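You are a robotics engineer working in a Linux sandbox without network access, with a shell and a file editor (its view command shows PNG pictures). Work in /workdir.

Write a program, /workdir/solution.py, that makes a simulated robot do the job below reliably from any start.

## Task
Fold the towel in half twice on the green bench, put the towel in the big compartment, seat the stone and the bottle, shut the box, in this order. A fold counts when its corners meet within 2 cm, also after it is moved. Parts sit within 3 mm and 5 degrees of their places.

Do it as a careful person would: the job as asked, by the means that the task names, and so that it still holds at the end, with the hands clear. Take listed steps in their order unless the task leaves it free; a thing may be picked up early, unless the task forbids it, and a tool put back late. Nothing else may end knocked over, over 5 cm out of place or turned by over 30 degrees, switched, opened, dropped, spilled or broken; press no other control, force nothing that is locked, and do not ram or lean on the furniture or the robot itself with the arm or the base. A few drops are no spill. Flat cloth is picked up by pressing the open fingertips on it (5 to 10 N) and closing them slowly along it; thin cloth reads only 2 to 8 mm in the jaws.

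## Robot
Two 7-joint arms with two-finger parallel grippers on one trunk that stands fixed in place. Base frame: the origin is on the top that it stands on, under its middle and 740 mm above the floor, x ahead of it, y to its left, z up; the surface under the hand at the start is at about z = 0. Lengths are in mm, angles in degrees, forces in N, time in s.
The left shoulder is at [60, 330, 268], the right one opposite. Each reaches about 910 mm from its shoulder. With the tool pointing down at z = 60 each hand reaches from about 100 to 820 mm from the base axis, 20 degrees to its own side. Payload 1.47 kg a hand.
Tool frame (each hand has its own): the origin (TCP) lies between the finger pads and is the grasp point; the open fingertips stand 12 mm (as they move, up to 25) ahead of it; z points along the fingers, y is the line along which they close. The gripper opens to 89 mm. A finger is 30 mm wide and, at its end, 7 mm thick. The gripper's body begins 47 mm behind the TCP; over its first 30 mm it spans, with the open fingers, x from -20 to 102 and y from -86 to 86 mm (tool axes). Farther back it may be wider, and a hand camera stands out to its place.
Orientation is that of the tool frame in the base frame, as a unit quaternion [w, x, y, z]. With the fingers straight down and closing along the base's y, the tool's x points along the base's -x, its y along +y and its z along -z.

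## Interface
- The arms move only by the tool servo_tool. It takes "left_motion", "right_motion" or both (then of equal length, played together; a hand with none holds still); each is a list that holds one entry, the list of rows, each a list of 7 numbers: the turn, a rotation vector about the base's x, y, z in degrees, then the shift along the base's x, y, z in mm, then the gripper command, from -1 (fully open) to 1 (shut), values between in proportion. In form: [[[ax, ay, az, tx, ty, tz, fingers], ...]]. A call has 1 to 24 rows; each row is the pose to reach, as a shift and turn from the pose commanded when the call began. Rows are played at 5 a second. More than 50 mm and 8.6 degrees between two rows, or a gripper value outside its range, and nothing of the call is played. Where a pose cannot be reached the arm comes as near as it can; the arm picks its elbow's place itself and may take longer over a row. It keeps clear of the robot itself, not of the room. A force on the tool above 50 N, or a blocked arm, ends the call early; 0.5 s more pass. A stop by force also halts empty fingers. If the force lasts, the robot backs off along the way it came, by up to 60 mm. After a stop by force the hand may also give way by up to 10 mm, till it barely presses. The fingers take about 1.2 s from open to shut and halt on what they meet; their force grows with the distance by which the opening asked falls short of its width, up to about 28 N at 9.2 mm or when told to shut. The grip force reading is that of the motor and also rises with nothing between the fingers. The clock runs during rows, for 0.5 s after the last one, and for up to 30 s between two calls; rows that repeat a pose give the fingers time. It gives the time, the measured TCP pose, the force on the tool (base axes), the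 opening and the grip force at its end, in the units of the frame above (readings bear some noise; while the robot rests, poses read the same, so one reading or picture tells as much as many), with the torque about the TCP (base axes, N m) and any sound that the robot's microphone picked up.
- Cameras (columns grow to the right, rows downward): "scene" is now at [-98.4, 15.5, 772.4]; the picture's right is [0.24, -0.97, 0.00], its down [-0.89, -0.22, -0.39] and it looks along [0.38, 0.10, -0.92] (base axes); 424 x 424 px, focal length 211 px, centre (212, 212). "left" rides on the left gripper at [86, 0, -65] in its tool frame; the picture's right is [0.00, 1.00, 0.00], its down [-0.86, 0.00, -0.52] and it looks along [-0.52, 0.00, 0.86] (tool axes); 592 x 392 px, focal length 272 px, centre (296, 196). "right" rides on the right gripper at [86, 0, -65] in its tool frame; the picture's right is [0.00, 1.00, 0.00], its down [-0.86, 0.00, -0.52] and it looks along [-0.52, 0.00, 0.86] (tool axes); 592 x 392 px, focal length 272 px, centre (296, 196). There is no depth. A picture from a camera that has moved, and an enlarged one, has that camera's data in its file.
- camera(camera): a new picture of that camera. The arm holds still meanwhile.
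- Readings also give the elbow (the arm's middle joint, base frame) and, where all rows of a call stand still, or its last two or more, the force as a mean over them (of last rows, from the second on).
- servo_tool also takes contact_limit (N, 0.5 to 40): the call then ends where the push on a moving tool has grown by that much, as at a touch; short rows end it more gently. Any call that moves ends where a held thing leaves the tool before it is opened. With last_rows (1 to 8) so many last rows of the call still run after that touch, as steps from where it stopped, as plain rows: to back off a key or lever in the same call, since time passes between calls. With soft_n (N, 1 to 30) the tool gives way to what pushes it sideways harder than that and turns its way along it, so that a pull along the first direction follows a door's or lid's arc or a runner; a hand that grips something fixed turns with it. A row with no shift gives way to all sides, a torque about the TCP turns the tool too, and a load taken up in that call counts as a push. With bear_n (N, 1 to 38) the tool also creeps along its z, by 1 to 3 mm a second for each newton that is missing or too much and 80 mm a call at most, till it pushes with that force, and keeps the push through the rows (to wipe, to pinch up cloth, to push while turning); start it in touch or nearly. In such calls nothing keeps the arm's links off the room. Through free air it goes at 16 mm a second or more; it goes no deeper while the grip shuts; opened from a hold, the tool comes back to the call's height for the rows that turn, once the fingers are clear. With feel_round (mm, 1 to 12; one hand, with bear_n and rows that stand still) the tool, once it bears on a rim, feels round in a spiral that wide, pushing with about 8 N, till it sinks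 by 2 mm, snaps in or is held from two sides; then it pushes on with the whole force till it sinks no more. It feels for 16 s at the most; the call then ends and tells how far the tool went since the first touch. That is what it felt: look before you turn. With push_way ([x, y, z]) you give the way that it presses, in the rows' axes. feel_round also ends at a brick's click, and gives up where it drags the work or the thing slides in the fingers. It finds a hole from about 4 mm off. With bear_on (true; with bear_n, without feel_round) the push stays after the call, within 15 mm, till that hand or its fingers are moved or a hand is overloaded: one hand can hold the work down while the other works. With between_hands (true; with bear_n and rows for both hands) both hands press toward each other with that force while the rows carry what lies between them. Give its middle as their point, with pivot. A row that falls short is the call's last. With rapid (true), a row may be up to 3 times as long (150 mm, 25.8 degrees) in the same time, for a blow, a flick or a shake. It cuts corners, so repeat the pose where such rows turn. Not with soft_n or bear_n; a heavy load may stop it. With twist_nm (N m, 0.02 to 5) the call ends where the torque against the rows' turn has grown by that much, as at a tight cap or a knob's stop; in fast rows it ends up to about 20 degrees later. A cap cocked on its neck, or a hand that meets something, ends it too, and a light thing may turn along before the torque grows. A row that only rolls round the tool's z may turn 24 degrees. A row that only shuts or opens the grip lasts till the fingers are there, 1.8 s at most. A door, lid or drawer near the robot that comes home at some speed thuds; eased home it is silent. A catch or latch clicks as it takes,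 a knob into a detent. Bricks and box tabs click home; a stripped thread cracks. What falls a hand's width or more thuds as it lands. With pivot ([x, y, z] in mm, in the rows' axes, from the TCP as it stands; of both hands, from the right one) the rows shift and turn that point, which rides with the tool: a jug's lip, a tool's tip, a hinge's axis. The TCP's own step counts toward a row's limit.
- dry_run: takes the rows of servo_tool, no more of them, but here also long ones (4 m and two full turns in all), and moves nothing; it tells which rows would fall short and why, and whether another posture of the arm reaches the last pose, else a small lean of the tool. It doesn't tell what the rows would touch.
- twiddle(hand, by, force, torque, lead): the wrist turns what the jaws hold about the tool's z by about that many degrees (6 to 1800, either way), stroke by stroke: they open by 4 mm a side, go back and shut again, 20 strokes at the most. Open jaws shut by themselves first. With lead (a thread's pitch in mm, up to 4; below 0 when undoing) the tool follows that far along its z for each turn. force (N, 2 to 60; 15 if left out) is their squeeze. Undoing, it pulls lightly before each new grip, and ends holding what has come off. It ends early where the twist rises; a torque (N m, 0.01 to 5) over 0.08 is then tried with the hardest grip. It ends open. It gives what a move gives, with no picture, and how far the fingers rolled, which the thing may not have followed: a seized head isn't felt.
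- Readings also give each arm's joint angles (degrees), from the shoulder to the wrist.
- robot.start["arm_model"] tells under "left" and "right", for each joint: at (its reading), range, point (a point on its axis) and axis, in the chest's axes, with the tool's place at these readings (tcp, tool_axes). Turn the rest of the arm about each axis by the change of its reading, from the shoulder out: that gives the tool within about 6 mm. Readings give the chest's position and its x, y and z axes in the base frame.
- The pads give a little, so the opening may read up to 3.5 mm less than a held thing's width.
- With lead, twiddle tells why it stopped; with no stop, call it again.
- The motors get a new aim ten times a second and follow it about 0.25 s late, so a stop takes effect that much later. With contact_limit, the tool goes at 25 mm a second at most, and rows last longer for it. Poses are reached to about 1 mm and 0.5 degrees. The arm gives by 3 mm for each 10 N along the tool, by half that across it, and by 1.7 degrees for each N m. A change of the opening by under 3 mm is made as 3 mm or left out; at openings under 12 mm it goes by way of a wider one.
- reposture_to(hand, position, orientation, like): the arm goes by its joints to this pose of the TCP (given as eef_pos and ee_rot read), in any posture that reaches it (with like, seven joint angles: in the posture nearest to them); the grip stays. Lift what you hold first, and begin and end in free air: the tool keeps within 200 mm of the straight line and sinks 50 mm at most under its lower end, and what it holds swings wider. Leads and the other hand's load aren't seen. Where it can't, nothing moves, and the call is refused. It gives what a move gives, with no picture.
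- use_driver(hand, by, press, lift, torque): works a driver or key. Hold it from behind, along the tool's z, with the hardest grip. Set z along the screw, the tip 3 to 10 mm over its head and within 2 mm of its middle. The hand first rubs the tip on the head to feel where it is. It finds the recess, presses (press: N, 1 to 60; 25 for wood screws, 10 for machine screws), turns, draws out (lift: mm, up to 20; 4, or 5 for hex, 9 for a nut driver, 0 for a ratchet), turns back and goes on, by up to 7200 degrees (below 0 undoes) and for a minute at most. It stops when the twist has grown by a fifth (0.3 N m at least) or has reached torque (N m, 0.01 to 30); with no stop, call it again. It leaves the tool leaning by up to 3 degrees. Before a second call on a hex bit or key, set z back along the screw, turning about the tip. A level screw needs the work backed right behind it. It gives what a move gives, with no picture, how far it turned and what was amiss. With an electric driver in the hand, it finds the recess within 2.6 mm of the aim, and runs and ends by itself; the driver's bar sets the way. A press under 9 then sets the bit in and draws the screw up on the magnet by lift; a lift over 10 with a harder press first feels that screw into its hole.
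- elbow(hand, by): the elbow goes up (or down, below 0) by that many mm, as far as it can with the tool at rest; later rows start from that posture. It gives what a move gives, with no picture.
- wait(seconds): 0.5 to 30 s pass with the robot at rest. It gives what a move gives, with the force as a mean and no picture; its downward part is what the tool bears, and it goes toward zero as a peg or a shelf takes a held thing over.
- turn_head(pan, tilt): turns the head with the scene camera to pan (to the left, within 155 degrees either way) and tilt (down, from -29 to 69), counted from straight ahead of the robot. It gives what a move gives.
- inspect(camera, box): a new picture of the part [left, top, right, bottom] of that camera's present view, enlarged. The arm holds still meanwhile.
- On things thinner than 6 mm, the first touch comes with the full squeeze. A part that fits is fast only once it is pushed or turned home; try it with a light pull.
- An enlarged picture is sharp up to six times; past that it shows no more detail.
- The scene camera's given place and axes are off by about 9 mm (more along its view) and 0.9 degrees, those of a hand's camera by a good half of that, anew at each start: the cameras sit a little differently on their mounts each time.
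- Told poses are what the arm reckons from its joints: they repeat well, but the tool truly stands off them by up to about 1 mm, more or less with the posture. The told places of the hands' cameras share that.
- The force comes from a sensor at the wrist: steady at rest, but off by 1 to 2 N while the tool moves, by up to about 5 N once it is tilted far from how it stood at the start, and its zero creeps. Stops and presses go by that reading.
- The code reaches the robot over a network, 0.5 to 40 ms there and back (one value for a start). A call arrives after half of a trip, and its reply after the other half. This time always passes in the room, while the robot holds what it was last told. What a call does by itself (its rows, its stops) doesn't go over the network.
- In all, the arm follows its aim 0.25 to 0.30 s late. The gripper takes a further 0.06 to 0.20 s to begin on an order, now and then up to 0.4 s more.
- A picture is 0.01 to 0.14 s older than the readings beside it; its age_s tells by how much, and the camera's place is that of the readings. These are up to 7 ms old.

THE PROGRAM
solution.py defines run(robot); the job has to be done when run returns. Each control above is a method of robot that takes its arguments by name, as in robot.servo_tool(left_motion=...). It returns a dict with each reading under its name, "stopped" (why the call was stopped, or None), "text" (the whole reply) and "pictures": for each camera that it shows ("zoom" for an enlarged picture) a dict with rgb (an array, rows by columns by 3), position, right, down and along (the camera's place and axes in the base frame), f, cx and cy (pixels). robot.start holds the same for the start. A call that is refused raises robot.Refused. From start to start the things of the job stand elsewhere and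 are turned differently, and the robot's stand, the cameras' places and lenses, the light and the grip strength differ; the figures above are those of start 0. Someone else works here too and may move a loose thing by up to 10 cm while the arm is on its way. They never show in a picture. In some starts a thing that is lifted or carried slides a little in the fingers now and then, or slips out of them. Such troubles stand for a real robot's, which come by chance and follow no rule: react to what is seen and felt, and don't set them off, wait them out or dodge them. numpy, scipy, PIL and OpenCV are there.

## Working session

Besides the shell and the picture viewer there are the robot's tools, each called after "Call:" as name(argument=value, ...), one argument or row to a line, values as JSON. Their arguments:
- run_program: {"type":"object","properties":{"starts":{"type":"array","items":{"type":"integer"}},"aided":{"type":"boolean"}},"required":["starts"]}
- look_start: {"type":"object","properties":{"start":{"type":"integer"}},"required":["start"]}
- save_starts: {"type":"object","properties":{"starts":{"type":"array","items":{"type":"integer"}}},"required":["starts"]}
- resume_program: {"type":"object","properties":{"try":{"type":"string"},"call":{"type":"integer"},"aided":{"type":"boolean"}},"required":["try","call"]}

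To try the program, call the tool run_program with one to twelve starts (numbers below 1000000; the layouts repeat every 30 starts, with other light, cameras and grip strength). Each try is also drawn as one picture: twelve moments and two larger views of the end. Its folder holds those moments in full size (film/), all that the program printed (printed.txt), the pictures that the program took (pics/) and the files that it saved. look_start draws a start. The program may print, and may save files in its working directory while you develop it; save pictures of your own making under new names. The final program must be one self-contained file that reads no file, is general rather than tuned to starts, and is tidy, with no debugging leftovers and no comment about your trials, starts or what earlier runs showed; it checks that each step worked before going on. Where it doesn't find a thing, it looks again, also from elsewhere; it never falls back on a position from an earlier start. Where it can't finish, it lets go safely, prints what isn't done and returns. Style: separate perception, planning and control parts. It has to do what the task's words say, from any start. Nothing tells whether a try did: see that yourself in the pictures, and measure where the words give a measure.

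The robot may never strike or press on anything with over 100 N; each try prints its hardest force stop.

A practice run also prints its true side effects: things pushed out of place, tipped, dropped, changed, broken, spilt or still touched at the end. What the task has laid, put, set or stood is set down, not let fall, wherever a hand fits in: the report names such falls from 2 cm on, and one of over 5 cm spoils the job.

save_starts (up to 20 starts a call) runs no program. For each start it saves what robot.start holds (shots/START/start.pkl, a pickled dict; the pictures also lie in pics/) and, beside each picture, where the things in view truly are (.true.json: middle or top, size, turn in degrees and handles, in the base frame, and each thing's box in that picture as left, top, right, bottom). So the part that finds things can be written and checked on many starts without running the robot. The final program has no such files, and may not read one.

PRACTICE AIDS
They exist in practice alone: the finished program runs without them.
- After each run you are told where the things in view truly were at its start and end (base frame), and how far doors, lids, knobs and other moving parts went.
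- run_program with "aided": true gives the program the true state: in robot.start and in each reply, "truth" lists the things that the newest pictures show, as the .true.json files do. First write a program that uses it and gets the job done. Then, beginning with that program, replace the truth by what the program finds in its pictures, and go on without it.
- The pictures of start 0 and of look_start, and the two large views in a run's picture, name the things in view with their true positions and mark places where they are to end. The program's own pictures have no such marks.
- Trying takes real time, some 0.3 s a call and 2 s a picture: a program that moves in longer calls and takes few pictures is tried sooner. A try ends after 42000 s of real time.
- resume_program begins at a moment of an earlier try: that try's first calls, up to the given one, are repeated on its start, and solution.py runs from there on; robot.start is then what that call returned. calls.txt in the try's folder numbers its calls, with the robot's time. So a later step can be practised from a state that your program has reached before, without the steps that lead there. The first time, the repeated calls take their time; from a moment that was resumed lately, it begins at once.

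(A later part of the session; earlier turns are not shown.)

```bash
cd /workdir; cat src/i_parts.py src/g_parts.py
```

```text
class Packer:
    """Handles the stone, the bottle and the lid."""

    def __init__(self, place):
        self.place, self.arms, self.eyes = place, place.arms, place.eyes
        self.hand = self.name = self.hold = self.width = self.first_fit = self.has_slid = None
        self.seated, self.nudged_at = set(), []

    @property
    def held(self):
        return Thing(self.name, self.arms.pose(self.hand).then(self.hold))

    @property
    def holding(self):
        return self.name is not None and -4.0 < self.arms.width(self.hand) - self.width < 3.0

    def _check_grip(self):
        if not self.holding:
            raise Trouble(f"the {self.name} is not in the fingers")

    def _plan_nudge(self, thing):
        stuck = sum(norm(spot - thing.centre) < 6 for spot in self.nudged_at) >= 3
        return None if stuck else plan_nudge(thing, self.place.room)

    def _nudge(self, thing):
        """Draws a thing away from what hems it in, with the shut fingertips resting lightly on it."""
        place, arms, nudge = self.place, self.arms, self._plan_nudge(thing)
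        if nudge is None:
            raise Trouble(f"no hand gets at the {thing.name}")
        hand, tool, shift = nudge
        self.nudged_at.append(thing.centre)
        place.rest(other(hand))
        place.rise(hand)
        arms.grip({hand: 0.0})
        place.travel(hand, tool.at(max(tool.point[2] + 45.0, 125.0)))
        arms.settle(hand, tool.shifted(25.0 * UP))
        touched = arms.shift(hand, -35.0 * UP, step=3.0, contact_limit=3.0)
        note("NUDGE", touched, arms.pose(hand).point - tool.point, shift, arms.force(hand))
        if touched:
            arms.shift(hand, shift, step=4.0, bear_n=3.0, push_way=[0.0, 0.0, -1.0])
        arms.move({hand: arms.aim[hand].at(140.0)}, step=20.0)

    def _approach(self, name, plan):
        """Takes a hand over a thing till a second look, from there if it can be, bears out where it is. Returns the carry."""
        place, unmoved = self.place, False
        for _ in range(5):
            before = place.things[name]
            if before.floor > 0 and name != "lid":
                place.measure("box")
            carry = plan(before)
            if carry is None:
                self._nudge(before)
                raise Trouble(f"the {name} had to be drawn free first")
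            place.rest(other(carry.hand))
            place.rise(carry.hand)
            self.arms.grip({carry.hand: min(carry.width + FINGER_ROOM, FULL_OPENING)})
            place.travel(carry.hand, before.pose.then(carry.grip).shifted(HOVER[name] * UP))
            if before.floor > 0:
                return carry
            seen = place.recognise(self.eyes.look(carry.hand), before)
            if unmoved and not seen:
                return carry
            now = place.things[name] if seen else place.measure(name)
            if name == "bottle" and before.upright and now.upright:
                now.pose.axes = before.pose.axes
            unmoved = norm(now.centre - before.centre) < 8 and abs(wrap(now.yaw - before.yaw)) < 8
            if unmoved and seen:
                return carry
        raise Trouble(f"the {name} is not seen clearly from above")

    def _take(self, name, plan):
        """Takes a thing as `plan(thing)` says and brings it over its goal, which is returned."""
        arms, carry = self.arms, self._approach(name, plan)
        hand, thing = carry.hand, self.place.things[name]
        arms.settle(hand, thing.pose.then(carry.grip).shifted(58.0 * UP))
        arms.shift(hand, -58.0 * UP, step=6.0, contact_limit=6.0)
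        if arms.pose(hand).point[2] - thing.pose.then(carry.grip).point[2] > 8.0:
            raise Trouble(f"the fingers met something beside the {name}")
        squaring = standing((0.0, 0.0), wrap(heading(carry.grip.axes[:, 1]), 90.0) * (name == "stone"))
        self.hand, self.name, self.width, self.hold, self.has_slid = hand, name, carry.width, carry.grip.inverse().then(squaring), False
        arms.grip({hand: 0.0})
        self.hold.point[[0, 2]] = arms.pose(hand).inward(thing.pose.point)[[0, 2]]
        self._check_grip()
        self.first_fit = fit_held(self.eyes.look(hand), arms.pose(hand), self.held)
        arms.shift(hand, HOVER[name] * UP, step=20.0)
        self._check_grip()
        self.place.travel(hand, carry.goal.then(carry.grip).shifted(HOVER[name] * UP), self.held)
        return carry.goal.then(squaring)

    def _look_at_hold(self):
        """Takes into account how the thing has slid in the fingers. Returns the picture."""
        self._check_grip()
        view, tool = self.eyes.look(self.hand), self.arms.pose(self.hand)
        slide = fit_held(view, tool, self.held, self.first_fit) - self.first_fit
        across_view = np.cross(slide[:3], unit(tool.inward(view.pose.point) - self.hold.point))
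        if norm(across_view) > 0.7 or norm(slide[:3]) > 3.0 or norm(slide[3:]) > (0.6 if self.name == "lid" else 2.5):
            note("SLID", slide)
            self.hold, self.has_slid = slid(self.hold, slide), self.has_slid or norm(slide[:3]) > 2.0
        return view

    def _height_over(self, goal):
        self._check_grip()
        return self.held.pose.point[2] - goal.point[2]

    def _poise(self, goal, height):
        self.arms.settle(self.hand, goal.then(self.hold.inverse()).shifted(height * UP))

    def _lower(self, goal, beyond=6.0):
        """Brings the thing straight down towards `goal` till it touches."""
        self.arms.shift(self.hand, -(self._height_over(goal) + beyond) * UP, step=3.0, contact_limit=4.0)

    def _aim_at_pocket(self, goal):
        """Looks at the box from where the hand is. Returns the goal, moved as the box is seen to lie, or None."""
        known, view = self.place.things["box"], self._look_at_hold()
        box = known if self.name == "lid" else fit_pocket(view, known, self.held)
        if box is None:
            return None
        note("box again", box.centre - known.centre, box.yaw - known.yaw)
        self.place.things["box"] = box
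        return box.pose.then(known.pose.inverse().then(goal))

    def _press_home(self, goal):
        """Feels for the seat if the thing bears on its rim, and presses it all the way down."""
        arms, hand = self.arms, self.hand
        rim = (HULLS["box"][:, 2].max() if self.name == "lid" else INSERT_TOP) - goal.point[2]
        for pushes_left in (2, 1, 0):
            height = self._height_over(goal)
            note("high", height, arms.force(hand), self.held.pose.point - goal.point)
            if height < (1.0 if pushes_left else 2.5):
                return
            if height > rim + 2.5 or not pushes_left:
                raise Trouble(f"the {self.name} does not go into its place")
            way = {"feel_round": 4.0} if height > rim - 3.0 and pushes_left == 2 else {"soft_n": 1.5}
            arms.play({hand: [arms.aim[hand]] * 8}, bear_n=10.0, push_way=[0.0, 0.0, -1.0], **way)

    def _let_go(self):
        arms, hand, thing = self.arms, self.hand, self.held
        rest = standing if thing.upright or thing.name != "bottle" else lying
        self.place.things[self.name] = Thing(self.name, rest(thing.centre, thing.yaw, max(thing.floor, 0.0) * self.holding))
        self.name = None
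        arms.grip({hand: min(arms.width(hand) + 9.0, FULL_OPENING)})
        arms.shift(hand, np.clip(190.0 - arms.aim[hand].point[2], 1.0, HOVER[thing.name]) * UP, step=30.0)

    def _set_down(self, goal):
        self._look_at_hold()
        self._poise(goal, 36.0)
        self._lower(goal, 15.0)
        self._let_go()

    def free_hand(self):
        """After a mishap: sets down on a free spot what is still held, or else notes where it was lost."""
        place, arms, hand = self.place, self.arms, self.hand
        for _ in range(3):
            if not self.holding:
                break
            try:
                arms.shift(hand, max(HOVER[self.name] + 10 - self.held.floor, 1.0) * UP, step=20.0)
                grip = self.hold.inverse()
                carries = (best_goal(self.name, hand, grip, self.width, goals, costs, place.room)
                           for goals, costs in handy_poses(self.held, place.things["box"], place.room))
                goal = next((carry.goal for carry in carries if carry), place.things[self.name].pose)
                place.travel(hand, goal.then(grip).shifted(HOVER[self.name] * UP), self.held)
                self._set_down(goal)
            except Trouble:
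                continue
        if self.holding:
            self._lower(standing(self.held.centre, 0.0))
        if self.name:
            self._let_go()

    def _is_shut(self):
        """Whether a look from above, or one from elsewhere, shows the lid square on the box."""
        box, view = self.place.things["box"], None
        for _ in range(3):
            view = self.place.look_at(at_height(box.centre, 40.0), avoid=view and view.pose.point)
            lid, support = fit_thing([view], "shut box", (*box.centre, box.yaw))
            note("SHUT", support, lid.centre - box.centre)
            if support > (0.8 if self.has_slid else 0.45) and looks_right(view, Thing("lid", lid.pose.at(SEATS["lid"][2]))):
                return True
        return False

    def _sits(self, name):
        """Whether a look from above shows the stone or the bottle in its seat."""
        box = self.place.things["box"]
        seat = Thing(name, seat_poses(name, box)[0])
        view = self.place.look_at(at_height(box.centre, 40.0))
        if self.place.recognise(view, box):
            seat = Thing(name, seat_poses(name, self.place.things["box"])[0])
        top = HULLS[name][HULLS[name][:, 2] == HULLS[name][:, 2].max()]
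        shares = [share_of(view, "stone" if name == "stone" else "towel", seat.pose.outward(top * [part, part, 1])) for part in (0.3, 0.6)]
        return min(shares) > 0.7

    def put_aside(self, name, plan):
        """Moves a thing to the spot that `plan(thing)` finds for it."""
        try:
            self._set_down(self._take(name, plan))
        finally:
            self.free_hand()

    def clear(self, name, leeway_of):
        """Takes a thing out of the way, after the small ones that lie where the lid is to go. Returns whether that could be done."""
        place = self.place

        def plan(thing, *ignored):
            room = place.room.without(*ignored)
            return plan_parking(thing, leeway_of, room) or plan_parking(thing, leeway_of, room.with_flat_towel())

        def beside(spot, small, points):
            return np.minimum(leeway_of(small, points), spot.distance(points).min(-1) - 45)

        def out_of_way(thing):
            points = thing.prism.lattice(15)
            return min(leeway_of(name, points), place.things["box"].prism.distance(points).min() + 4) > 0 and thing.floor < 5

        dropped = False
        for _ in range(10):
            thing = place.things.get(name)
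            if thing is None or name in self.seated:
                return True
            if not dropped and (out_of_way(thing) or place.towel and place.towel.covers(thing.prism)):
                return True
            dropped = True
            with contextlib.suppress(Trouble):
                thing = place.measure(name)
                if out_of_way(thing):
                    return True
                if name == "lid" and (carry := plan(thing, "stone", "bottle")):
                    for small in ("stone", "bottle"):
                        self.clear(small, partial(beside, Thing(name, carry.goal).prism))
                if not plan(thing) and not self._plan_nudge(thing):
                    break
                self.put_aside(name, plan)
                dropped = False
        return False

    def _make_room(self, thing):
        """Takes the things that come later out of the way if it is they that keep this one from its seat."""
        box, room, later = self.place.things["box"], self.place.room, list(SEATS)[list(SEATS).index(thing.name) + 1:]
        if not plan_relay(thing, box, room, to_seat=True) and (relay := plan_relay(thing, box, room.without(*later))):
            spots = np.array([thing.centre, relay.goal.point[:2], seat_poses(thing.name, box).point[0, :2]])
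            for name in later:
                self.clear(name, lambda _, points: norm(points[..., None, :] - spots).min((-1, -2)) - 100)

    def _uncover(self, name):
        """Looks for a thing, if need be under the lid. Returns it."""
        try:
            return self.place.measure(name)
        except Trouble:
            if name != "lid":
                covered = self.place.measure("lid").prism
                self.clear("lid", lambda _, points: covered.distance(points).min(-1))
            return self.place.measure(name)

    def seat(self, name):
        """One try at taking a thing from where it lies into its place in the box."""
        place = self.place

        def to_seat(thing):
            return plan_seating(thing, place.things["box"], place.room)

        def to_free_spot(thing):
            return plan_relay(thing, place.things["box"], place.room)

        for _ in range(4):
            thing = self._uncover(name)
            if to_seat(thing):
                break
            self._make_room(thing)
            self.put_aside(name, to_free_spot)
        place.measure("box")
        try:
            goal = self._aim_at_pocket(self._take(name, to_seat))
            if goal is None:
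                raise Trouble("the box is not where it was")
            self._poise(goal, 36.0)
            goal = self._aim_at_pocket(goal) or goal
            self._poise(goal, 20.0)
            self._lower(goal)
            self._press_home(goal)
            self._let_go()
        finally:
            self.free_hand()
        if not (self._is_shut() if name == "lid" else self._sits(name)):
            raise Trouble(f"the {name} is not seen in its place")
        self.seated.add(name)


# ======================================================================================
# Planning: looking, and moving the rigid things
# ======================================================================================

HOVER = {"stone": 90.0, "bottle": 90.0, "lid": 110.0}
LEEWAY = {"stone": 50.0, "bottle": 80.0, "lid": 12.0}
EDGE_ROOM = {"stone": 100.0, "bottle": 150.0, "lid": 0.0}
FINGER_ROOM = 26.0


def looking_posture(hand, target, distance, room, joints, avoid=None):
    """The posture nearest to `joints` in which the hand's camera looks at `target`, well away from the point `avoid`."""
    yaws, pitches = np.array(list(itertools.product(range(0, 360, 15), (22, 36, 8, -10)))).T
    axes = tool_axes(yaws, pitches)
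    cameras = target - axes @ (distance * unit([-0.34, 0, 0.94]))
    postures = upright_posture(hand, Pose(cameras - axes @ [86.0, 0, -65.0], axes))
    margins = np.minimum(posture_gap(hand, postures, room, resting_posture(other(hand))) - 15, posture_margin(hand, postures, room) - 4)
    costs = (np.abs(postures - joints) @ [1, 1, 0, 1, 0.5, 0.5, 0.4]) + 6 * np.abs(pitches - 22)
    if avoid is not None:
        costs = costs + 15 * (0.45 * distance - norm(cameras - avoid)).clip(0)
    return postures[np.argmin(np.where(margins > 0, costs, np.inf))] if margins.max() > 0 else None


def grips_of(thing, seating):
    """The ways to hold a thing: poses of the tool in the thing's axes, the widths held and a cost for each."""
    if not thing.upright:
        ways = [(yaw, pitch, 45 if yaw % 180 else 28) for yaw in range(0, 360, 90) for pitch in range(-60, 61, 15)]
    elif thing.name != "stone":
        ways = itertools.product(range(0, 360, 15), range(-42, 43, 14), [30 if thing.name == "lid" else 28])
    elif seating:
        ways = itertools.product((0, 180), range(-40, 41, 8), [25])
    else:
        ways = [(yaw, pitch, 75 if yaw % 180 == 90 else 25) for yaw in (0, 16, 90, 164, 180, 196, 270, 344) for pitch in range(-63, 64, 7)]
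    yaws, pitches, widths = np.array(list(ways), float).reshape(-1, 3).T
    lowest = 17.0 if thing.name == "lid" else 14.0 if seating else 8.0 if thing.floor > 0 else 6.0
    tips = (lowest + 14.0 * np.abs(np.sin(np.radians(pitches))))[:, None] * UP
    axes = tool_axes(yaws, pitches)
    grips = Pose(tips - axes[..., 2] * tip_length(widths)[:, None], axes)
    if not thing.upright:
        body = np.outer(widths == 28, [1, 0, 0]) * (8 * axes[:, :1, 2] - 7)
        grips = lying(np.zeros(2), 0).inverse().then(grips.shifted(body))
    askew = (thing.name == "stone") * np.abs(wrap(yaws, 90.0))
    return grips, widths, np.abs(pitches) + (np.abs(pitches) - 42).clip(0) + 0.4 * (widths - 25) + 4 * askew


def access(hand, tools, room, opening, hover):
    """How well the hand gets down to each of these poses; positive where it can."""
    opening = np.minimum(opening, FULL_OPENING)
    points = gripper_points(opening)
    margins = [np.minimum(3 * things_gap(tools, points, [*room.prisms.values(), *FEET]), 40.0),
               40 * (things_gap(tools, points, [disc((0, 0), 2000.0)]) - 1.5), -400 * (tools.axes[..., 2, 2] + 0.4)]
    return np.min(margins + [posture_margin(hand, upright_posture(hand, tools.shifted(lift * UP)), room, opening)
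                             for lift in (0.0, hover)], axis=0)


def seat_poses(name, box):
    """The poses in which a thing sits in its place; round and even things have several."""
    yaws = np.arange(0, 360, 15 if name == "bottle" else 180)
    return box.pose.then(Pose(np.tile(SEATS[name], (len(yaws), 1)), turn(2, yaws)))


@dataclass
class Carry:
    hand: str
    grip: Pose
    width: float
    goal: Pose
    worth: float


def best_goal(name, hand, grip, width, goals, goal_costs, room):
    """The carry to the best of `goals` for a thing that is held in a given way, or None."""
    setting = access(hand, goals.then(grip), room.without(name).with_open_box(), width + 8, HOVER[name])
    worth = np.where(setting > 0, 2 * np.minimum(setting, 15) - goal_costs, -np.inf)
    return Carry(hand, grip, width, goals[worth.argmax()], worth.max()) if setting.max() > 0 else None


def plan_carry(thing, goals, goal_costs, room, ways=None):
    """The best hand and grip, out of all or the given ones, to take a thing to one of `goals`, or None."""
    grips, widths, costs = ways or grips_of(thing, False)
    around, best = room.around(thing), None
    for hand in HANDS:
        taking = access(hand, thing.pose.then(grips), around, widths + FINGER_ROOM, HOVER[thing.name])
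        merits = taking - costs
        for index in sorted(np.flatnonzero(taking > 0), key=lambda index: -merits[index])[:4500 // len(goals.point)]:
            if best and best.worth >= merits[index] + 25 - np.min(goal_costs):
                break
            carry = best_goal(thing.name, hand, grips[index], widths[index], goals, goal_costs - merits[index], room)
            if carry and (best is None or carry.worth > best.worth):
                best = carry
    return best


def has_route(thing, carry, room):
    """Whether the arm can take a thing from over where it lies to over the goal of a carry."""
    hand, room, load = carry.hand, room.without(thing.name), thing.pose.then(carry.grip).inward(thing.skin)
    start, goal = (upright_posture(hand, pose.then(carry.grip).shifted(HOVER[thing.name] * UP)) for pose in (thing.pose, carry.goal))
    idle = resting_posture(other(hand))
    return find_route(hand, start, goal, lambda trial: posture_gap(hand, trial, room, idle, carry.width, load) - 2, room, True) is not None


def plan_seating(thing, box, room):
    """The carry to a thing's seat with a grip that leans little more than the seat calls for, or None."""
    if thing.floor > 0 or not thing.upright:
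        return None
    seats, (grips, widths, costs) = seat_poses(thing.name, box), grips_of(thing, True)
    setting = [access(hand, seats[0].then(grips), room.without(*SEATS).with_open_box(), widths + 8, HOVER[thing.name]) for hand in HANDS]
    fair = costs <= costs[np.max(setting, axis=0) > 0].min(initial=99.0) + (16 if thing.name == "stone" else 28)
    return plan_carry(thing, seats, 0.0, room, (grips[fair], widths[fair], costs[fair]))


def plan_nudge(thing, room):
    """A hand, its pose with the shut fingertips on top of a hemmed-in thing and the shift that draws it free; or None."""
    around, outline = room.around(thing), thing.prism.lattice(25)
    shifts = np.r_[np.zeros((1, 2)), 42.0 * direction(np.arange(0, 360, 15))]
    points = outline + shifts[:, None]
    gaps = [prism.distance(points).min(1) for prism in [*around.prisms.values(), *FEET]] + [-room.bench.distance(points).max(1)]
    crowding = ((50 - np.array(gaps)).clip(0) ** 2).sum(0)
    if thing.name == "lid" or crowding[0] - crowding.min() < 300:
        return None
    shift = at_height(shifts[crowding.argmin()], 0.0)
    top = at_height(thing.pose.outward([0, 0, 15.0])[:2], thing.prism.height)
    yaws, pitches, offsets = np.array(list(itertools.product(range(0, 360, 15), (0, 15, -15, 30, -30), (0.0, 0.12)))).T
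    axes = tool_axes(yaws, pitches)
    lower_corner = axes[..., 2] * tip_length(0.0) - 14.0 * np.sign(axes[:, 2:, 0].round(2)) * axes[..., 0]
    tools = Pose(top + offsets[:, None] * shift - lower_corner, axes)
    margins = np.array([np.minimum(*(access(hand, tools.shifted(way), around, 0.0, 60.0) for way in (0.0, shift))) for hand in HANDS])
    across = np.abs(axes[..., 1] @ unit(shift))
    worth = np.where(margins > 0, np.minimum(margins, 15) - np.abs(pitches) - across * (20 + 200 * offsets) - 20 * offsets, -np.inf)
    hand, index = np.unravel_index(worth.argmax(), worth.shape)
    return (HANDS[hand], tools[index], shift) if margins.max() > 0 else None


def free_poses(thing, room, cost_of, limit=np.inf):
    """Batches of (poses, costs) of a thing on free parts of the bench, from the cheapest up to a limit.

    `cost_of` judges the points that the thing would cover. A bottle on its side may also stay so, at the last.
    """
    big = thing.name == "lid"
    yaws, spots = thing.yaw + np.arange(0, 360, 15 if big else 45), room.bench.lattice(20 if big else 35)
    spots = spots[room.without(thing.name).clearance(spots) > min(thing.prism.size) / 2]
    spots, yaws = np.tile(spots, (len(yaws), 1)), np.repeat(yaws, len(spots))
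    outline = Thing(thing.name, standing((0, 0), 0)).prism.lattice(32)
    points = spots[:, None] + outline @ np.swapaxes(turn(2, yaws)[:, :2, :2], 1, 2)
    neighbours = [prism.distance(points) - 26 * big for name, prism in room.without(thing.name).prisms.items() if name in SEATS]
    clearance = reduce(np.minimum, neighbours, room.without(*SEATS).clearance(points)).min(1)
    free = np.flatnonzero(clearance > (12 if big else 35))
    costs = np.full(len(spots), np.inf)
    costs[free] = cost_of(points[free]) - 0.3 * clearance[free].clip(max=40 if big else 80)
    costs += (EDGE_ROOM[thing.name] - room.inland(spots)).clip(0)
    order = np.argsort(costs)[:(costs < limit).sum()]
    order = np.r_[order[:300], order[300::len(order) // 900 + 1]] if thing.upright else order[:300]
    for rest in [standing] + [lying] * (not thing.upright):
        for batch in np.array_split(order, len(order) // 150 + 1) if len(order) else ():
            yield rest(spots[batch], yaws[batch]), costs[batch]


def handy_poses(thing, target, room):
    """Free poses that both hands reach well, above all the one that is nearer to the thing `target`."""
    near, far = sorted((point[:2] for point in SHOULDER.values()), key=lambda point: norm(point - target.centre))

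    def cost_of(points):
        spots = points.mean(1)
        excess = [np.abs(norm(spots - near) - 430) - 110, np.abs(norm(spots - far) - 460) - 140, 200 - spots[:, 0]]
        return 0.2 * np.clip(excess, 0, None).sum(0)

    return free_poses(thing, room, cost_of)


def plan_relay(thing, box, room, to_seat=False):
    """A carry to a spot on the bench from which a hand can take the thing to its seat; else, unless `to_seat`, to any."""
    fallback = None
    for goals, costs in handy_poses(thing, box, room):
        carry = plan_carry(thing, goals, costs, room)
        if carry and has_route(thing, carry, room):
            if plan_seating(Thing(thing.name, carry.goal), box, room):
                return carry
            fallback = fallback or carry
    return None if to_seat else fallback


def plan_parking(thing, leeway_of, room):
    """A carry that takes a thing out of the way, or to where a second one does, or at least farther off; else None.

    `leeway_of` tells for a thing's name and the points that it covers how far out of the way it is.
    """
    def cost_of(points):
        shared = np.max([norm(points - SHOULDER[hand][:2]) for hand in HANDS], axis=0).min(-1)
        leeway = leeway_of(thing.name, points)
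        way = thing.centre + np.linspace(0, points.mean(-2) - thing.centre, 12)
        carrying = 0.08 * norm(way[-1] - way[0]) + 60 * (thing.name != "lid") * (room.prisms["box"].distance(way).min(0) < 0)
        return 0.3 * (850 - shared).clip(0) + 3 * (25 + LEEWAY[thing.name] / 2 - leeway).clip(0) + 1000 * (leeway < 6) + carrying

    def carries(start, batches):
        planned = (plan_carry(start, goals, costs, room) for goals, costs in batches)
        return (carry for carry in planned if carry and has_route(start, carry, room))

    clear = list(free_poses(thing, room, cost_of, 900.0))
    relays = (relay for relay in carries(thing, handy_poses(thing, thing, room)) if any(carries(Thing(thing.name, relay.goal), clear)))
    farther = free_poses(thing, room, cost_of, cost_of(thing.prism.lattice(32)) - 80.0)
    return next(itertools.chain(carries(thing, clear), relays if clear else (), carries(thing, farther)), None)
```

```bash
cd /workdir; ls runs/220_start28/v{35,36,37,38,39,40,41,42,43,44,45}*.pkl | xargs -n1 basename | tr '\n' ' '; sed -n 352,470p runs/220_start28/calls.txt | awk '{printf "%s:%s ", $1, substr($4,1,3)}'; grep -n "362 607" runs/220_start28/log.txt
```

```text
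v351.pkl v353.pkl v358.pkl v364.pkl v370.pkl v375.pkl v391.pkl v400.pkl v404.pkl v409.pkl v415.pkl v423.pkl v435.pkl v438.pkl v443.pkl v453.pkl 352:rep 353:cam 354:rep 355:rep 356:rep 357:ser 358:cam 359:rep 360:rep 361:ser 362:rep 363:cam 364:rep 365:rep 366:ser 367:rep 368:rep 369:cam 370:ser 371:ser 372:ser 373:ser 374:cam 375:ser 376:ser 377:rep 378:ser 379:rep 380:ser 381:rep 382:ser 383:rep 384:ser 385:rep 386:ser 387:rep 388:ser 389:rep 390:cam 391:ser 392:ser 393:ser 394:ser 395:ser 396:ser 397:rep 398:rep 399:cam 400:ser 401:rep 402:rep 403:cam 404:ser 405:ser 406:ser 407:ser 408:cam 409:ser 410:ser 411:rep 412:ser 413:rep 414:cam 415:ser 416:ser 417:ser 418:ser 419:ser 420:rep 421:rep 422:cam 423:rep 424:ser 425:rep 426:ser 427:ser 428:ser 429:ser 430:ser 431:ser 432:rep 433:ser 434:cam 435:ser 436:rep 437:cam 438:ser 439:ser 440:ser 441:ser 442:cam 443:ser 444:ser 445:rep 446:ser 447:rep 448:ser 449:rep 450:ser 451:rep 452:cam 453:ser 454:ser 455:ser 456:ser 457:ser 458:rep 459:rep 460:rep 461:cam 462:rep 463:ser 464:rep 465:rep 466:cam 467:ser 468:ser 469:ser 470:ser 34:[362 607s] TEXT right hand out of reach, row 12 (row 12: the arm would meet the robot's body; short by 9.0 mm and 1.0 degrees) [ 55.2 -30.7  -0.1 140.1  -0.1  70.7   0.3] [ 66.9 -28.9  23.2 154.4  29.5  34.5 -36.3]ls: cannot access 'runs/220_start28/v38*.pkl': No such file or directory
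```

View /workdir/runs/220_start28/film.png

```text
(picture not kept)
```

```bash
cd /workdir; cat src/e_arm.py; sed -n 1,75p src/f_route.py
```

```text
# ======================================================================================
# Planning: the arms and the room
# ======================================================================================

JOINT_SIGNS = {"left": np.array([-1, 1, -1, 1, -1, 1, -1]), "right": np.ones(7)}
JOINT_LOW = np.array([-175, -116, -175, -3, -175, -95, -175])
JOINT_HIGH = np.array([175, 118, 175, 170, 175, 178, 175])
LINKS = np.array([[0, 0, 0], [0, 0, 0], [52.5, 0, 293], [-77.5, 0, 342.5], [0, 0, 0], [-76, 0, 97], [0, 0, 150]])
# Spheres round the links: joint, place in that joint's axes, radius.
ARM_SPHERES = [(1, (0, 55, 0), 55), (1, (0, -55, 0), 55), (1, (0, 0, 100), 80), (1, (0, 0, 200), 58),
               (2, (52, 50, 293), 50), (2, (52, -50, 293), 50), (2, (15, 0, 260), 58),
               (3, (-77, 0, 60), 58), (3, (-77, 0, 150), 48), (3, (-77, 0, 240), 55),
               (5, (0, 35, 0), 44), (5, (0, -35, 0), 44), (5, (-76, 0, 0), 42), (5, (-76, 0, 60), 42),
               (6, (0, 14, 30), 40), (6, (0, -14, 30), 40), (6, (0, 25, 76), 29), (6, (0, -25, 76), 29),
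               (6, (-86, 0, 85), 22), (6, (42, 0, 53), 22), (6, (0, 0, 125), 20), (6, (0, 0, 158), 17)]
SPHERE_JOINTS = np.array([sphere[0] for sphere in ARM_SPHERES])
SPHERE_PLACES = np.array([sphere[1] for sphere in ARM_SPHERES], float)
SPHERE_RADII = np.array([sphere[2] for sphere in ARM_SPHERES], float)
WRIST_SPHERES = slice(9, 16)
# The fixed parts of the robot, as upright or leaning rods: foot, head, radius.
POSTS = [((60, 330, 0), (60, 330, 268), 50), ((60, -330, 0), (60, -330, 268), 50),
         ((0, 0, 0), (0, 0, 30), 46), ((0, 0, 60), (-162, 0, 730), 24)]


def gripper_points(opening):
    """Points on the skin of the fingers, their linkage, the gripper's body and its camera, in tool axes."""
    tip, half = tip_length(opening), opening / 2
    side = [(14, half + 6, tip), (15, half + 12.5, tip - 10), (15, half + 12.5, tip - 28), (15, half + 15, tip - 45),
            (12, half + 30, tip - 54), (12, 50 + 0.4 * opening, -38), (26, 50, -47), (26, 0, -47)]
    points = [(x * sx, y * sy, z) for x, y, z in side for sx in (-1, 0, 1) for sy in (-1, 1)]
    points += [(x, y, -49) for x in (70, 102) for y in (-16, 16)]
    return np.stack([np.stack(np.broadcast_arrays(*point, tip)[:3], -1) for point in points], -2)


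def arm_chain(hand, joints):
    """Origins and axes of the seven joints, and the tool's pose, for any array of postures."""
    joints = np.asarray(joints, float)
    origin, frame = np.broadcast_to(SHOULDER[hand], joints.shape[:-1] + (3,)), np.eye(3)
    origins, frames = [], []
    for index in range(7):
        frame = frame @ turn(2 - index % 2, joints[..., index])
        origins.append(origin)
        frames.append(frame)
        origin = origin + frame @ LINKS[index]
    return np.stack(origins, -2), np.stack(frames, -3), Pose(origin, frame * [-1, -1, 1])


def arm_spheres(hand, joints):
    origins, frames, _ = arm_chain(hand, joints)
    return origins[..., SPHERE_JOINTS, :] + (frames[..., SPHERE_JOINTS, :, :] @ SPHERE_PLACES[..., None])[..., 0]


def upright_posture(hand, pose):
    """Joint angles with the elbow straight up for any array of poses; NaN where the arm is too short."""
    point = np.asarray(pose.point, float)
    ahead = np.broadcast_to(pose.axes[..., 2], point.shape)
    flange = point - 247.0 * ahead - SHOULDER[hand]
    upper, lower = norm(LINKS[2]), norm(LINKS[3])
    forearm = outward = unit(flange * [1, 1, 0])
    with np.errstate(invalid="ignore"):
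        for last in [False] * 13 + [True]:
            offset = unit(forearm - ahead * (forearm * ahead).sum(-1, keepdims=True))
            wrist = flange - offset * np.where((offset * outward).sum(-1, keepdims=True) > -0.3, 76.0, -76.0)
            span = norm(wrist)
            cosines = np.stack([(upper ** 2 + span ** 2 - lower ** 2) / (2 * upper * span),
                                (lower ** 2 + span ** 2 - upper ** 2) / (2 * lower * span)])
            bends = np.degrees(np.arccos(cosines if last else cosines.clip(-1, 1)))
            slope = np.degrees(np.arctan2(norm(wrist[..., :2]), wrist[..., 2]))
            swing, lift, reach = heading(wrist), slope - bends[0] - 10.16, slope + bends[1] + 12.75
            frame = turn(2, swing) @ turn(1, reach)
            forearm = frame[..., 2]
        rest = np.swapaxes(frame, -1, -2) @ (pose.axes * [-1, -1, 1])
        bent = np.sign((offset * (flange - wrist)).sum(-1, keepdims=True))
        joints = np.stack([swing, lift, 0 * swing, reach - lift, heading(bent * rest[..., 2]),
                           bent[..., 0] * np.degrees(np.arccos(rest[..., 2, 2].clip(-1, 1))),
                           heading(bent * rest[..., 2, :] * [-1, 1, 1])], -1)
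        return np.where(norm(arm_chain(hand, joints)[2].point - point)[..., None] < 1.0, joints, np.nan)


def follow(hand, joints, poses):
    """The postures that the arm goes through along rows: it moves its joints as little as it can."""
    joints, postures = np.array(joints, float), []
    for pose in poses:
        for _ in range(3):
            origins, frames, tool = arm_chain(hand, joints)
            axes = np.array([frames[index][:, 2 - index % 2] for index in range(7)])
            jacobian = np.vstack([np.cross(axes, tool.point - origins).T / 1000, axes.T])
            error = np.r_[(pose.point - tool.point) / 1000, np.radians(turn_vector(pose.axes @ tool.axes.T))]
            step = jacobian.T @ np.linalg.solve(jacobian @ jacobian.T + 1e-5 * np.eye(6), error)
            joints = joints + np.degrees(step.clip(-0.3, 0.3))
        reached = norm(arm_chain(hand, joints)[2].point - pose.point) < 3.0
        postures.append(joints if reached else joints * np.nan)
    return np.array(postures)


def joint_slack(joints):
    return np.nan_to_num(np.minimum(joints - JOINT_LOW, JOINT_HIGH - joints).min(-1), nan=-90.0)


def arms_gap(joints):
    left, right = (arm_spheres(hand, joints[hand]) for hand in HANDS)
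    squares = (left ** 2).sum(-1)[..., None] + (right ** 2).sum(-1)[..., None, :] - 2 * left @ np.swapaxes(right, -1, -2)
    gaps = np.sqrt(np.abs(squares)) - (SPHERE_RADII[:, None] + SPHERE_RADII)
    return np.nan_to_num(gaps.min((-1, -2)), nan=-99.0)


def room_gap(hand, joints, walls):
    """Least distance of the arm from the walls (point, inward normal) and from the robot's fixed parts."""
    spheres = arm_spheres(hand, joints)
    gaps = [((spheres[..., :2] - point) @ normal - SPHERE_RADII).min(-1) for point, normal in walls]
    for foot, head, radius in POSTS:
        rod = np.subtract(head, foot)
        own = norm(np.subtract(head, SHOULDER[hand])) < 1
        chosen = SPHERE_JOINTS >= 5 if own else SPHERE_JOINTS >= 0
        offsets = spheres[..., chosen, :] - foot
        along = (offsets @ rod / (rod @ rod)).clip(0, 1)[..., None]
        gaps.append((norm(offsets - along * rod) - radius - SPHERE_RADII[chosen]).min(-1))
    return np.nan_to_num(np.min(gaps, axis=0), nan=-99.0)


def reach_slack(joints):
    """How much farther the arm could stretch."""
    return np.nan_to_num(649.0 * (1 - np.cos(np.radians(joints[..., 3] - 22.9) / 2)) - 3.0, nan=-99.0)


def things_gap(pose, local_points, prisms):
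    """Least distance from the prisms of points that ride with the tool."""
    points = pose.point[..., None, :] + local_points @ np.swapaxes(pose.axes, -1, -2)
    gap = np.full(points.shape[:-2], 999.0)
    for prism in prisms:
        gap = np.minimum(gap, np.maximum(prism.distance(points), points[..., 2] - prism.height).min(-1))
    return np.nan_to_num(gap, nan=-99.0)


def straight(start, goal, step=45.0, count=None):
    """Poses on the straight way from `start` (left out) to `goal`."""
    shift, twist = goal.point - start.point, turn_vector(goal.axes @ start.axes.T)
    count = count or int(max(1, np.ceil(norm(shift) / step), np.ceil(norm(twist) / 8.0)))
    return [Pose(start.point + shift * part, turn_matrix(twist * part) @ start.axes)
            for part in np.arange(1, count + 1) / count]


@dataclass
class Room:
    """What the arms have to keep clear of: walls as (point, inward normal), named prisms, refused (hand, joints)."""
    bench: Rect
    walls: list
    prisms: dict
    refused: list = field(default_factory=list)

    def without(self, *names):
        return replace(self, prisms={name: prism for name, prism in self.prisms.items() if name not in names})

    def with_open_box(self, wall=BOX_WALL):
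        """The same room with the four walls of the box, made so thick on their outside, in place of its whole body."""
        if "box" not in self.prisms:
            return self
        box = self.prisms["box"]
        length, width = np.array(box.size) + 2 * (wall - BOX_WALL)
        sides = [((end * (length - wall) / 2, 0), (wall, width)) for end in (-1, 1)]
        sides += [((0, end * (width - wall) / 2), (length, wall)) for end in (-1, 1)]
        walls = {index: Rect(box.outward(middle), box.yaw, size, box.height) for index, (middle, size) in enumerate(sides)}
        return replace(self, prisms={**self.without("box").prisms, **walls})

    def with_flat_towel(self):
        """The same room for fingers that may brush the towel."""
        return replace(self, prisms={name: replace(prism, height=0.0) if name == "towel" else prism for name, prism in self.prisms.items()})

    def around(self, thing):
        """The room as the fingers find it beside a thing: without that thing and what it lies on."""
        room = self.without(thing.name)
        prisms = dict((room.with_open_box(50.0) if room.prisms["box"].distance(thing.centre) < 0 else room).prisms)
        if "lid" in prisms:
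            prisms["knob"] = disc(prisms["lid"].centre, 20.0, KNOB[:, 2].max())
        return replace(self, prisms={name: prism for name, prism in prisms.items() if prism.distance(thing.centre) > 0})

    def inland(self, points):
        """How far a thing can roll from these points before it leaves the bench or is deep in a nook of the robot."""
        return reduce(np.minimum, (nook.distance(points) + 50 for nook in NOOKS), -self.bench.distance(points))

    def clearance(self, points):
        """How far points on the bench lie from its edge and from all that stands on it."""
        return reduce(np.minimum, (prism.distance(points) for prism in [*self.prisms.values(), *FEET]), -self.bench.distance(points))


def posture_gap(hand, joints, room, other_joints, opening=FULL_OPENING, load=None):
    """Least distance of a travelling arm from everything; `load` has points of a held thing, in tool axes."""
    tool = arm_chain(hand, joints)[2]
    prisms = [*room.prisms.values(), *FEET, disc((0, 0), 2000.0, HULLS["box"][:, 2].max())]
    gaps = [room_gap(hand, joints, room.walls), things_gap(tool, gripper_points(opening), prisms),
            arms_gap({hand: joints, other(hand): other_joints})]
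    if load is not None:
        walls = [Rect(point - 500 * normal, heading(normal), (1000, 4000), 2000.0) for point, normal in room.walls]
        gaps.append(things_gap(tool, load, prisms + walls + [disc((-30, 0), 50, 500)]))
        points = tool.point[..., None, :] + load[::2] @ np.swapaxes(tool.axes, -1, -2)
        for arm, posture, last in ((hand, joints, 3), (other(hand), other_joints, 6)):
            distances = norm(points[..., None, :] - arm_spheres(arm, posture)[..., None, SPHERE_JOINTS <= last, :])
            gaps.append((distances - SPHERE_RADII[SPHERE_JOINTS <= last]).min((-1, -2)))
    return np.min(gaps, axis=0)


def posture_margin(hand, joints, room, opening=FULL_OPENING):
    """How far a posture is from those that the robot cannot or will not take beside the resting other arm."""
    spheres = arm_spheres(hand, joints)[..., WRIST_SPHERES, :]
    margins = [3 * (joint_slack(joints) - 3), reach_slack(joints), room_gap(hand, joints, room.walls) - 13,
               things_gap(arm_chain(hand, joints)[2], gripper_points(opening), FEET[2:4]) - 21,
               arms_gap({hand: joints, other(hand): resting_posture(other(hand))}) - 32, 3 * (joints[..., 5] - 6)]
    for prism in [*room.prisms.values(), disc((0, 0), 2000.0)]:
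        gaps = np.maximum(prism.distance(spheres), spheres[..., 2] - prism.height) - SPHERE_RADII[WRIST_SPHERES]
        margins.append(3 * gaps.min(-1))
    margins += [3 * (np.abs(joints - posture).max(-1) - 12) for arm, posture in room.refused if arm == hand]
    return np.nan_to_num(np.min(margins, axis=0), nan=-99.0)


def tucked_posture(hand, swing, radius, height, wrist):
```

```bash
cd /workdir/dev; ls ../runs/220_start28/s*.pkl; cat > t62.py <<'E'
from off import *
import sys,glob
room,things=room_of(sorted(glob.glob('/workdir/runs/'+sys.argv[1]+'/s*.pkl'))[-1].split('runs/')[1])
box=things['box']; print(box.centre,box.yaw)
R=room.without(*SEATS).with_open_box()
for name in SEATS:
    th=Thing(name,standing((300,0),0)); seats=seat_poses(name,box); grips,widths,costs=grips_of(th,True)
    print(name,seats[0].point)
    for hand in HANDS:
        a=access(hand,seats[0].then(grips),R,widths+8,HOVER[name]); i=a.argmax()
        print('  ',hand,a.max().round(1),(a>0).sum(),len(a))
        if name=='stone':
            tools=seats[0].then(grips)
            for i in range(len(a)):
                J=[upright_posture(hand,tools[i].shifted(l*UP)) for l in (0,90)]
                print('     ',i,costs[i],'acc',a[i].round(1),'things',things_gap(tools[i],gripper_points(33.),[*R.prisms.values(),*FEET]).round(1),'slack',[joint_slack(j).round(1) for j in J],'arm',[arm_margin(hand,j,R,33.).round(1) for j in J],'post',[posture_margin(hand,j,R,33.).round(1) for j in J],J[0].round())
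E
python3 t62.py 220_start28 | sed 's/np.float64//g'
```

```text
../runs/220_start28/s057.pkl
../runs/220_start28/s157.pkl
../runs/220_start28/s194.pkl
../runs/220_start28/s219.pkl
../runs/220_start28/s273.pkl
../runs/220_start28/s296.pkl
[ 292.71 -359.42] 105.46120443445703
stone [ 197.72 -346.68    8.  ]
   left -56.0 0 22
      0 40.0 acc -99.0 things 3.0 slack [(-90.0), (-90.0)] arm [(-279.0), (-279.0)] post [(-99.0), (-99.0)] [nan nan nan nan nan nan nan]
      1 32.0 acc -99.0 things 5.3 slack [(-90.0), (-90.0)] arm [(-279.0), (-279.0)] post [(-99.0), (-99.0)] [nan nan nan nan nan nan nan]
      2 24.0 acc -99.0 things 5.3 slack [(-90.0), (-90.0)] arm [(-279.0), (-279.0)] post [(-99.0), (-99.0)] [nan nan nan nan nan nan nan]
      3 16.0 acc -99.0 things 5.3 slack [(-90.0), (-90.0)] arm [(-279.0), (-279.0)] post [(-99.0), (-99.0)] [nan nan nan nan nan nan nan]
      4 8.0 acc -99.0 things 5.3 slack [(-90.0), (-90.0)] arm [(-279.0), (-279.0)] post [(-99.0), (-99.0)] [nan nan nan nan nan nan nan]
      5 0.0 acc -77.1 things 5.4 slack [(60.8), (56.9)] arm [(-86.9), (-61.6)] post [(-77.1), (-34.3)] [-78.  57.  -0.  60.   0.  63.  -4.]
      6 8.0 acc -64.2 things 5.4 slack [(69.2), (76.0)] arm [(-73.4), (-68.7)] post [(-64.2), (-45.7)] [-79.  49.  -0.  77.   1.  46.  -5.]
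      7 16.0 acc -56.0 things 5.4 slack [(74.4), (82.6)] arm [(-58.4), (-72.3)] post [(-50.1), (-56.0)] [-79.  44.  -0.  90.   2.  31.  -6.]
      8 24.0 acc -60.9 things 5.4 slack [(70.8), (72.0)] arm [(-49.4), (-72.1)] post [(-42.6), (-60.9)] [-79.  41.  -0.  99.   6.  16.  -9.]
      9 32.0 acc -99.0 things 5.4 slack [(-90.0), (63.4)] arm [(-279.0), (-68.4)] post [(-99.0), (-59.2)] [nan nan nan nan nan nan nan]
      10 40.0 acc -99.0 things 3.0 slack [(60.3), (-90.0)] arm [(-47.8), (-279.0)] post [(-53.8), (-99.0)] [-84.  41.  -0. 110. -31. -12.  23.]
      11 40.0 acc -99.0 things 3.0 slack [(18.2), (-90.0)] arm [(-47.8), (-279.0)] post [(-53.8), (-99.0)] [ -84.   41.   -0.  110.  -31.  -12. -157.]
      12 32.0 acc -99.0 things 5.4 slack [(-90.0), (7.0)] arm [(-279.0), (-68.4)] post [(-99.0), (-59.2)] [nan nan nan nan nan nan nan]
      13 24.0 acc -60.9 things 5.4 slack [(4.2), (2.3)] arm [(-49.4), (-72.1)] post [(-42.6), (-60.9)] [-79.  41.  -0.  99.   6.  16. 171.]
      14 16.0 acc -56.0 things 5.4 slack [(1.0), (0.4)] arm [(-58.4), (-72.3)] post [(-50.1), (-56.0)] [-79.  44.  -0.  90.   2.  31. 174.]
      15 8.0 acc -64.2 things 5.4 slack [(-0.4), (-0.5)] arm [(-73.4), (-68.7)] post [(-64.2), (-45.7)] [-79.  49.  -0.  77.   1.  46. 175.]
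      16 0.0 acc -77.1 things 5.4 slack [(-1.0), (-1.0)] arm [(-86.9), (-61.6)] post [(-77.1), (-34.3)] [-78.  57.  -0.  60.   0.  63. 176.]
      17 8.0 acc -99.0 things 5.3 slack [(-90.0), (-90.0)] arm [(-279.0), (-279.0)] post [(-99.0), (-99.0)] [nan nan nan nan nan nan nan]
      18 16.0 acc -99.0 things 5.3 slack [(-90.0), (-90.0)] arm [(-279.0), (-279.0)] post [(-99.0), (-99.0)] [nan nan nan nan nan nan nan]
      19 24.0 acc -99.0 things 5.3 slack [(-90.0), (-90.0)] arm [(-279.0), (-279.0)] post [(-99.0), (-99.0)] [nan nan nan nan nan nan nan]
      20 32.0 acc -99.0 things 5.3 slack [(-90.0), (-90.0)] arm [(-279.0), (-279.0)] post [(-99.0), (-99.0)] [nan nan nan nan nan nan nan]
      21 40.0 acc -99.0 things 3.0 slack [(-90.0), (-90.0)] arm [(-279.0), (-279.0)] post [(-99.0), (-99.0)] [nan nan nan nan nan nan nan]
   right -1.5 0 22
      0 40.0 acc -1.5 things 3.0 slack [(2.5), (7.0)] arm [(-1.5), (11.9)] post [(-1.5), (11.9)] [-42. -12.  -0. 167.  23.  62.  15.]
      1 32.0 acc -19.3 things 5.3 slack [(-3.4), (2.8)] arm [(-19.3), (-0.7)] post [(-19.3), (-0.7)] [-38. -23.  -0. 173.  22.  58.  20.]
      2 24.0 acc -37.2 things 5.3 slack [(-9.4), (-1.3)] arm [(-37.2), (-12.9)] post [(-37.2), (-12.9)] [-32. -34.  -0. 179.  20.  55.  28.]
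      3 16.0 acc -54.6 things 5.3 slack [(-15.2), (-5.2)] arm [(-54.6), (-24.5)] post [(-54.6), (-24.5)] [-26. -47.  -0. 185.  15.  54.  39.]
      4 8.0 acc -99.0 things 5.3 slack [(-90.0), (-8.6)] arm [(-279.0), (-34.9)] post [(-99.0), (-34.9)] [nan nan nan nan nan nan nan]
      5 0.0 acc -85.5 things 5.4 slack [(-25.5), (-11.4)] arm [(-85.5), (-43.3)] post [(-85.5), (-43.3)] [ -7. -81.  -0. 196.   0.  65.  68.]
      6 8.0 acc -99.0 things 5.4 slack [(-90.0), (-90.0)] arm [(-279.0), (-279.0)] post [(-99.0), (-99.0)] [nan nan nan nan nan nan nan]
      7 16.0 acc -99.0 things 5.4 slack [(-90.0), (-90.0)] arm [(-279.0), (-279.0)] post [(-99.0), (-99.0)] [nan nan nan nan nan nan nan]
      8 24.0 acc -99.0 things 5.4 slack [(-90.0), (-90.0)] arm [(-279.0), (-279.0)] post [(-99.0), (-99.0)] [nan nan nan nan nan nan nan]
      9 32.0 acc -68.1 things 5.4 slack [(-19.7), (-10.3)] arm [(-68.1), (-39.8)] post [(-68.1), (-39.8)] [ 45. -53.   0. 190. -31.  64. 138.]
      10 40.0 acc -51.6 things 3.0 slack [(-14.2), (-8.1)] arm [(-51.6), (-33.4)] post [(-51.6), (-33.4)] [ 52. -35.   0. 184. -36.  62. 153.]
      11 40.0 acc -51.6 things 3.0 slack [(-14.2), (-8.1)] arm [(-51.6), (-33.4)] post [(-51.6), (-33.4)] [ 52. -35.   0. 184. -36.  62. -27.]
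      12 32.0 acc -68.1 things 5.4 slack [(-19.7), (-10.3)] arm [(-68.1), (-39.8)] post [(-68.1), (-39.8)] [ 45. -53.   0. 190. -31.  64. -42.]
      13 24.0 acc -99.0 things 5.4 slack [(-90.0), (-90.0)] arm [(-279.0), (-279.0)] post [(-99.0), (-99.0)] [nan nan nan nan nan nan nan]
      14 16.0 acc -99.0 things 5.4 slack [(-90.0), (-90.0)] arm [(-279.0), (-279.0)] post [(-99.0), (-99.0)] [nan nan nan nan nan nan nan]
      15 8.0 acc -99.0 things 5.4 slack [(-90.0), (-90.0)] arm [(-279.0), (-279.0)] post [(-99.0), (-99.0)] [nan nan nan nan nan nan nan]
      16 0.0 acc -85.5 things 5.4 slack [(-25.5), (-11.4)] arm [(-85.5), (-43.3)] post [(-85.5), (-43.3)] [  -7.  -81.   -0.  196.    0.   65. -112.]
      17 8.0 acc -99.0 things 5.3 slack [(-90.0), (-8.6)] arm [(-279.0), (-34.9)] post [(-99.0), (-34.9)] [nan nan nan nan nan nan nan]
      18 16.0 acc -54.6 things 5.3 slack [(-15.2), (-5.2)] arm [(-54.6), (-24.5)] post [(-54.6), (-24.5)] [ -26.  -47.   -0.  185.   15.   54. -141.]
      19 24.0 acc -37.2 things 5.3 slack [(-9.4), (-1.3)] arm [(-37.2), (-12.9)] post [(-37.2), (-12.9)] [ -32.  -34.   -0.  179.   20.   55. -152.]
      20 32.0 acc -19.3 things 5.3 slack [(-3.4), (2.8)] arm [(-19.3), (-0.7)] post [(-19.3), (-0.7)] [ -38.  -23.   -0.  173.   22.   58. -160.]
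      21 40.0 acc -1.5 things 3.0 slack [(2.5), (7.0)] arm [(-1.5), (11.9)] post [(-1.5), (11.9)] [ -42.  -12.   -0.  167.   23.   62. -165.]
bottle [ 219.4  -431.63    8.  ]
   left 19.4 4 168
   right 24.0 22 168
lid [ 292.71 -359.42   56.  ]
   left 40.0 24 168
   right 40.0 66 168
```

```bash
cd /workdir/dev; python3 - <<'E'
from ed import *
sub('g_parts','''        grips = lying(np.zeros(2), 0).inverse().then(grips.shifted(body))
''','''        grips = lying(np.zeros(2), 0).inverse().then(grips.shifted(body))
    elif thing.name == "stone" and seating:
        grips = grips.shifted(-unit(axes[..., 2] * [1, 1, 0]) * 13.0 * (np.abs(pitches) > 40)[:, None])
''')
sub('g_parts','''itertools.product((0, 180), range(-40, 41, 8), [25])''','''itertools.product((0, 180), (-40.5, *range(-40, 41, 8), 40.5), [25])''')
E
cd ..; python3 dev/build.py; cd dev; python3 t62.py 220_start28 | sed 's/np.float64//g' | grep -v "nan\|acc -[1-9][0-9]"; ls ../shots | tr '\n' ' '; cat t51.py; cat views.py
```

```text
[ 292.71 -359.42] 105.46120443445703
stone [ 197.72 -346.68    8.  ]
   left -56.0 0 26
   right 6.2 1 26
      0 40.5 acc -0.2 things -0.1 slack [(5.1), (9.3)] arm [(-0.2), (18.9)] post [(6.2), (18.9)] [-44.  -9.  -0. 165.  22.  63.  14.]
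      1 40.0 acc -1.5 things 3.0 slack [(2.5), (7.0)] arm [(-1.5), (11.9)] post [(-1.5), (11.9)] [-42. -12.  -0. 167.  23.  62.  15.]
      24 40.0 acc -1.5 things 3.0 slack [(2.5), (7.0)] arm [(-1.5), (11.9)] post [(-1.5), (11.9)] [ -42.  -12.   -0.  167.   23.   62. -165.]
      25 40.5 acc 6.2 things 2.7 slack [(5.1), (9.3)] arm [(6.2), (18.9)] post [(6.2), (18.9)] [ -44.   -9.   -0.  165.   22.   63. -166.]
bottle [ 219.4  -431.63    8.  ]
   left 19.4 4 168
   right 24.0 22 168
lid [ 292.71 -359.42   56.  ]
   left 40.0 24 168
   right 40.0 66 168
0 1 10 11 12 13 14 15 16 17 18 19 2 3 4 5 6 7 8 9 from off import *
for r in sys.argv[1:]:
    f=sorted(glob.glob(f'/workdir/runs/{r}/s*.pkl'))[0].split('runs/')[1]
    room,things=room_of(f); d=pickle.load(open('/workdir/runs/'+f,'rb'))
    p=StrokePlanner(room,things['box'],d['edges'])
    for side in (1,-1):
        st=STOWS[side]; frames=p._free_frames(st)[0]
        for fr in frames:
            ok=[f"{s[0].hand[0]}{s[0].side}{'L'*(s[0].lean>0)}:{c:.0f}" for s in st.stances for g,c in zip(*p._workable(st,s)[:2]) if norm(g-fr)<1 and np.isfinite(c)]
            print(r,side,fr.round(),'feel',[f"{h[0]}{s}:{float(p.feeling(Jaw(h,s),fr[None],side)[0]):.0f}" for h in HANDS for s in (1,-1)],'stow',ok)
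from truth import *
import pickle,glob,sys,os
np.set_printoptions(precision=2,suppress=True,linewidth=200)
def load(f):
    d=pickle.load(open(f,'rb')); v=View(d['pic'],d['mount']); v.d=d
    v.truth={t['name']:t for t in d['truth'] or []}
    v.tool={h:Pose(np.array(p),np.array(a)) for h,(p,a,w) in d['tool'].items()}; v.width={h:w for h,(p,a,w) in d['tool'].items()}
    v.cam=d['cam']; v.file=f
    return v
def run_views(r):
    return [load(f) for f in sorted(glob.glob(f'/workdir/runs/{r}/v*.pkl'))]
def true_thing(v,n):
    t=v.truth.get(NAMES[n])
    return t and Thing(n,standing(t['centre'],t['yaw'],t['centre'][2]-t['size'][2]/2))
def save(ims,cols=3,out='/workdir/dev/m.png'):
    h=max(i.shape[0] for i in ims); w=max(i.shape[1] for i in ims)
    ims=[np.pad(i,((0,h-i.shape[0]),(0,w-i.shape[1]),(0,0))) for i in ims]
    while len(ims)%cols: ims.append(np.zeros_like(ims[0]))
    cv2.imwrite(out,np.vstack([np.hstack(ims[i:i+cols]) for i in range(0,len(ims),cols)])[...,::-1])
```

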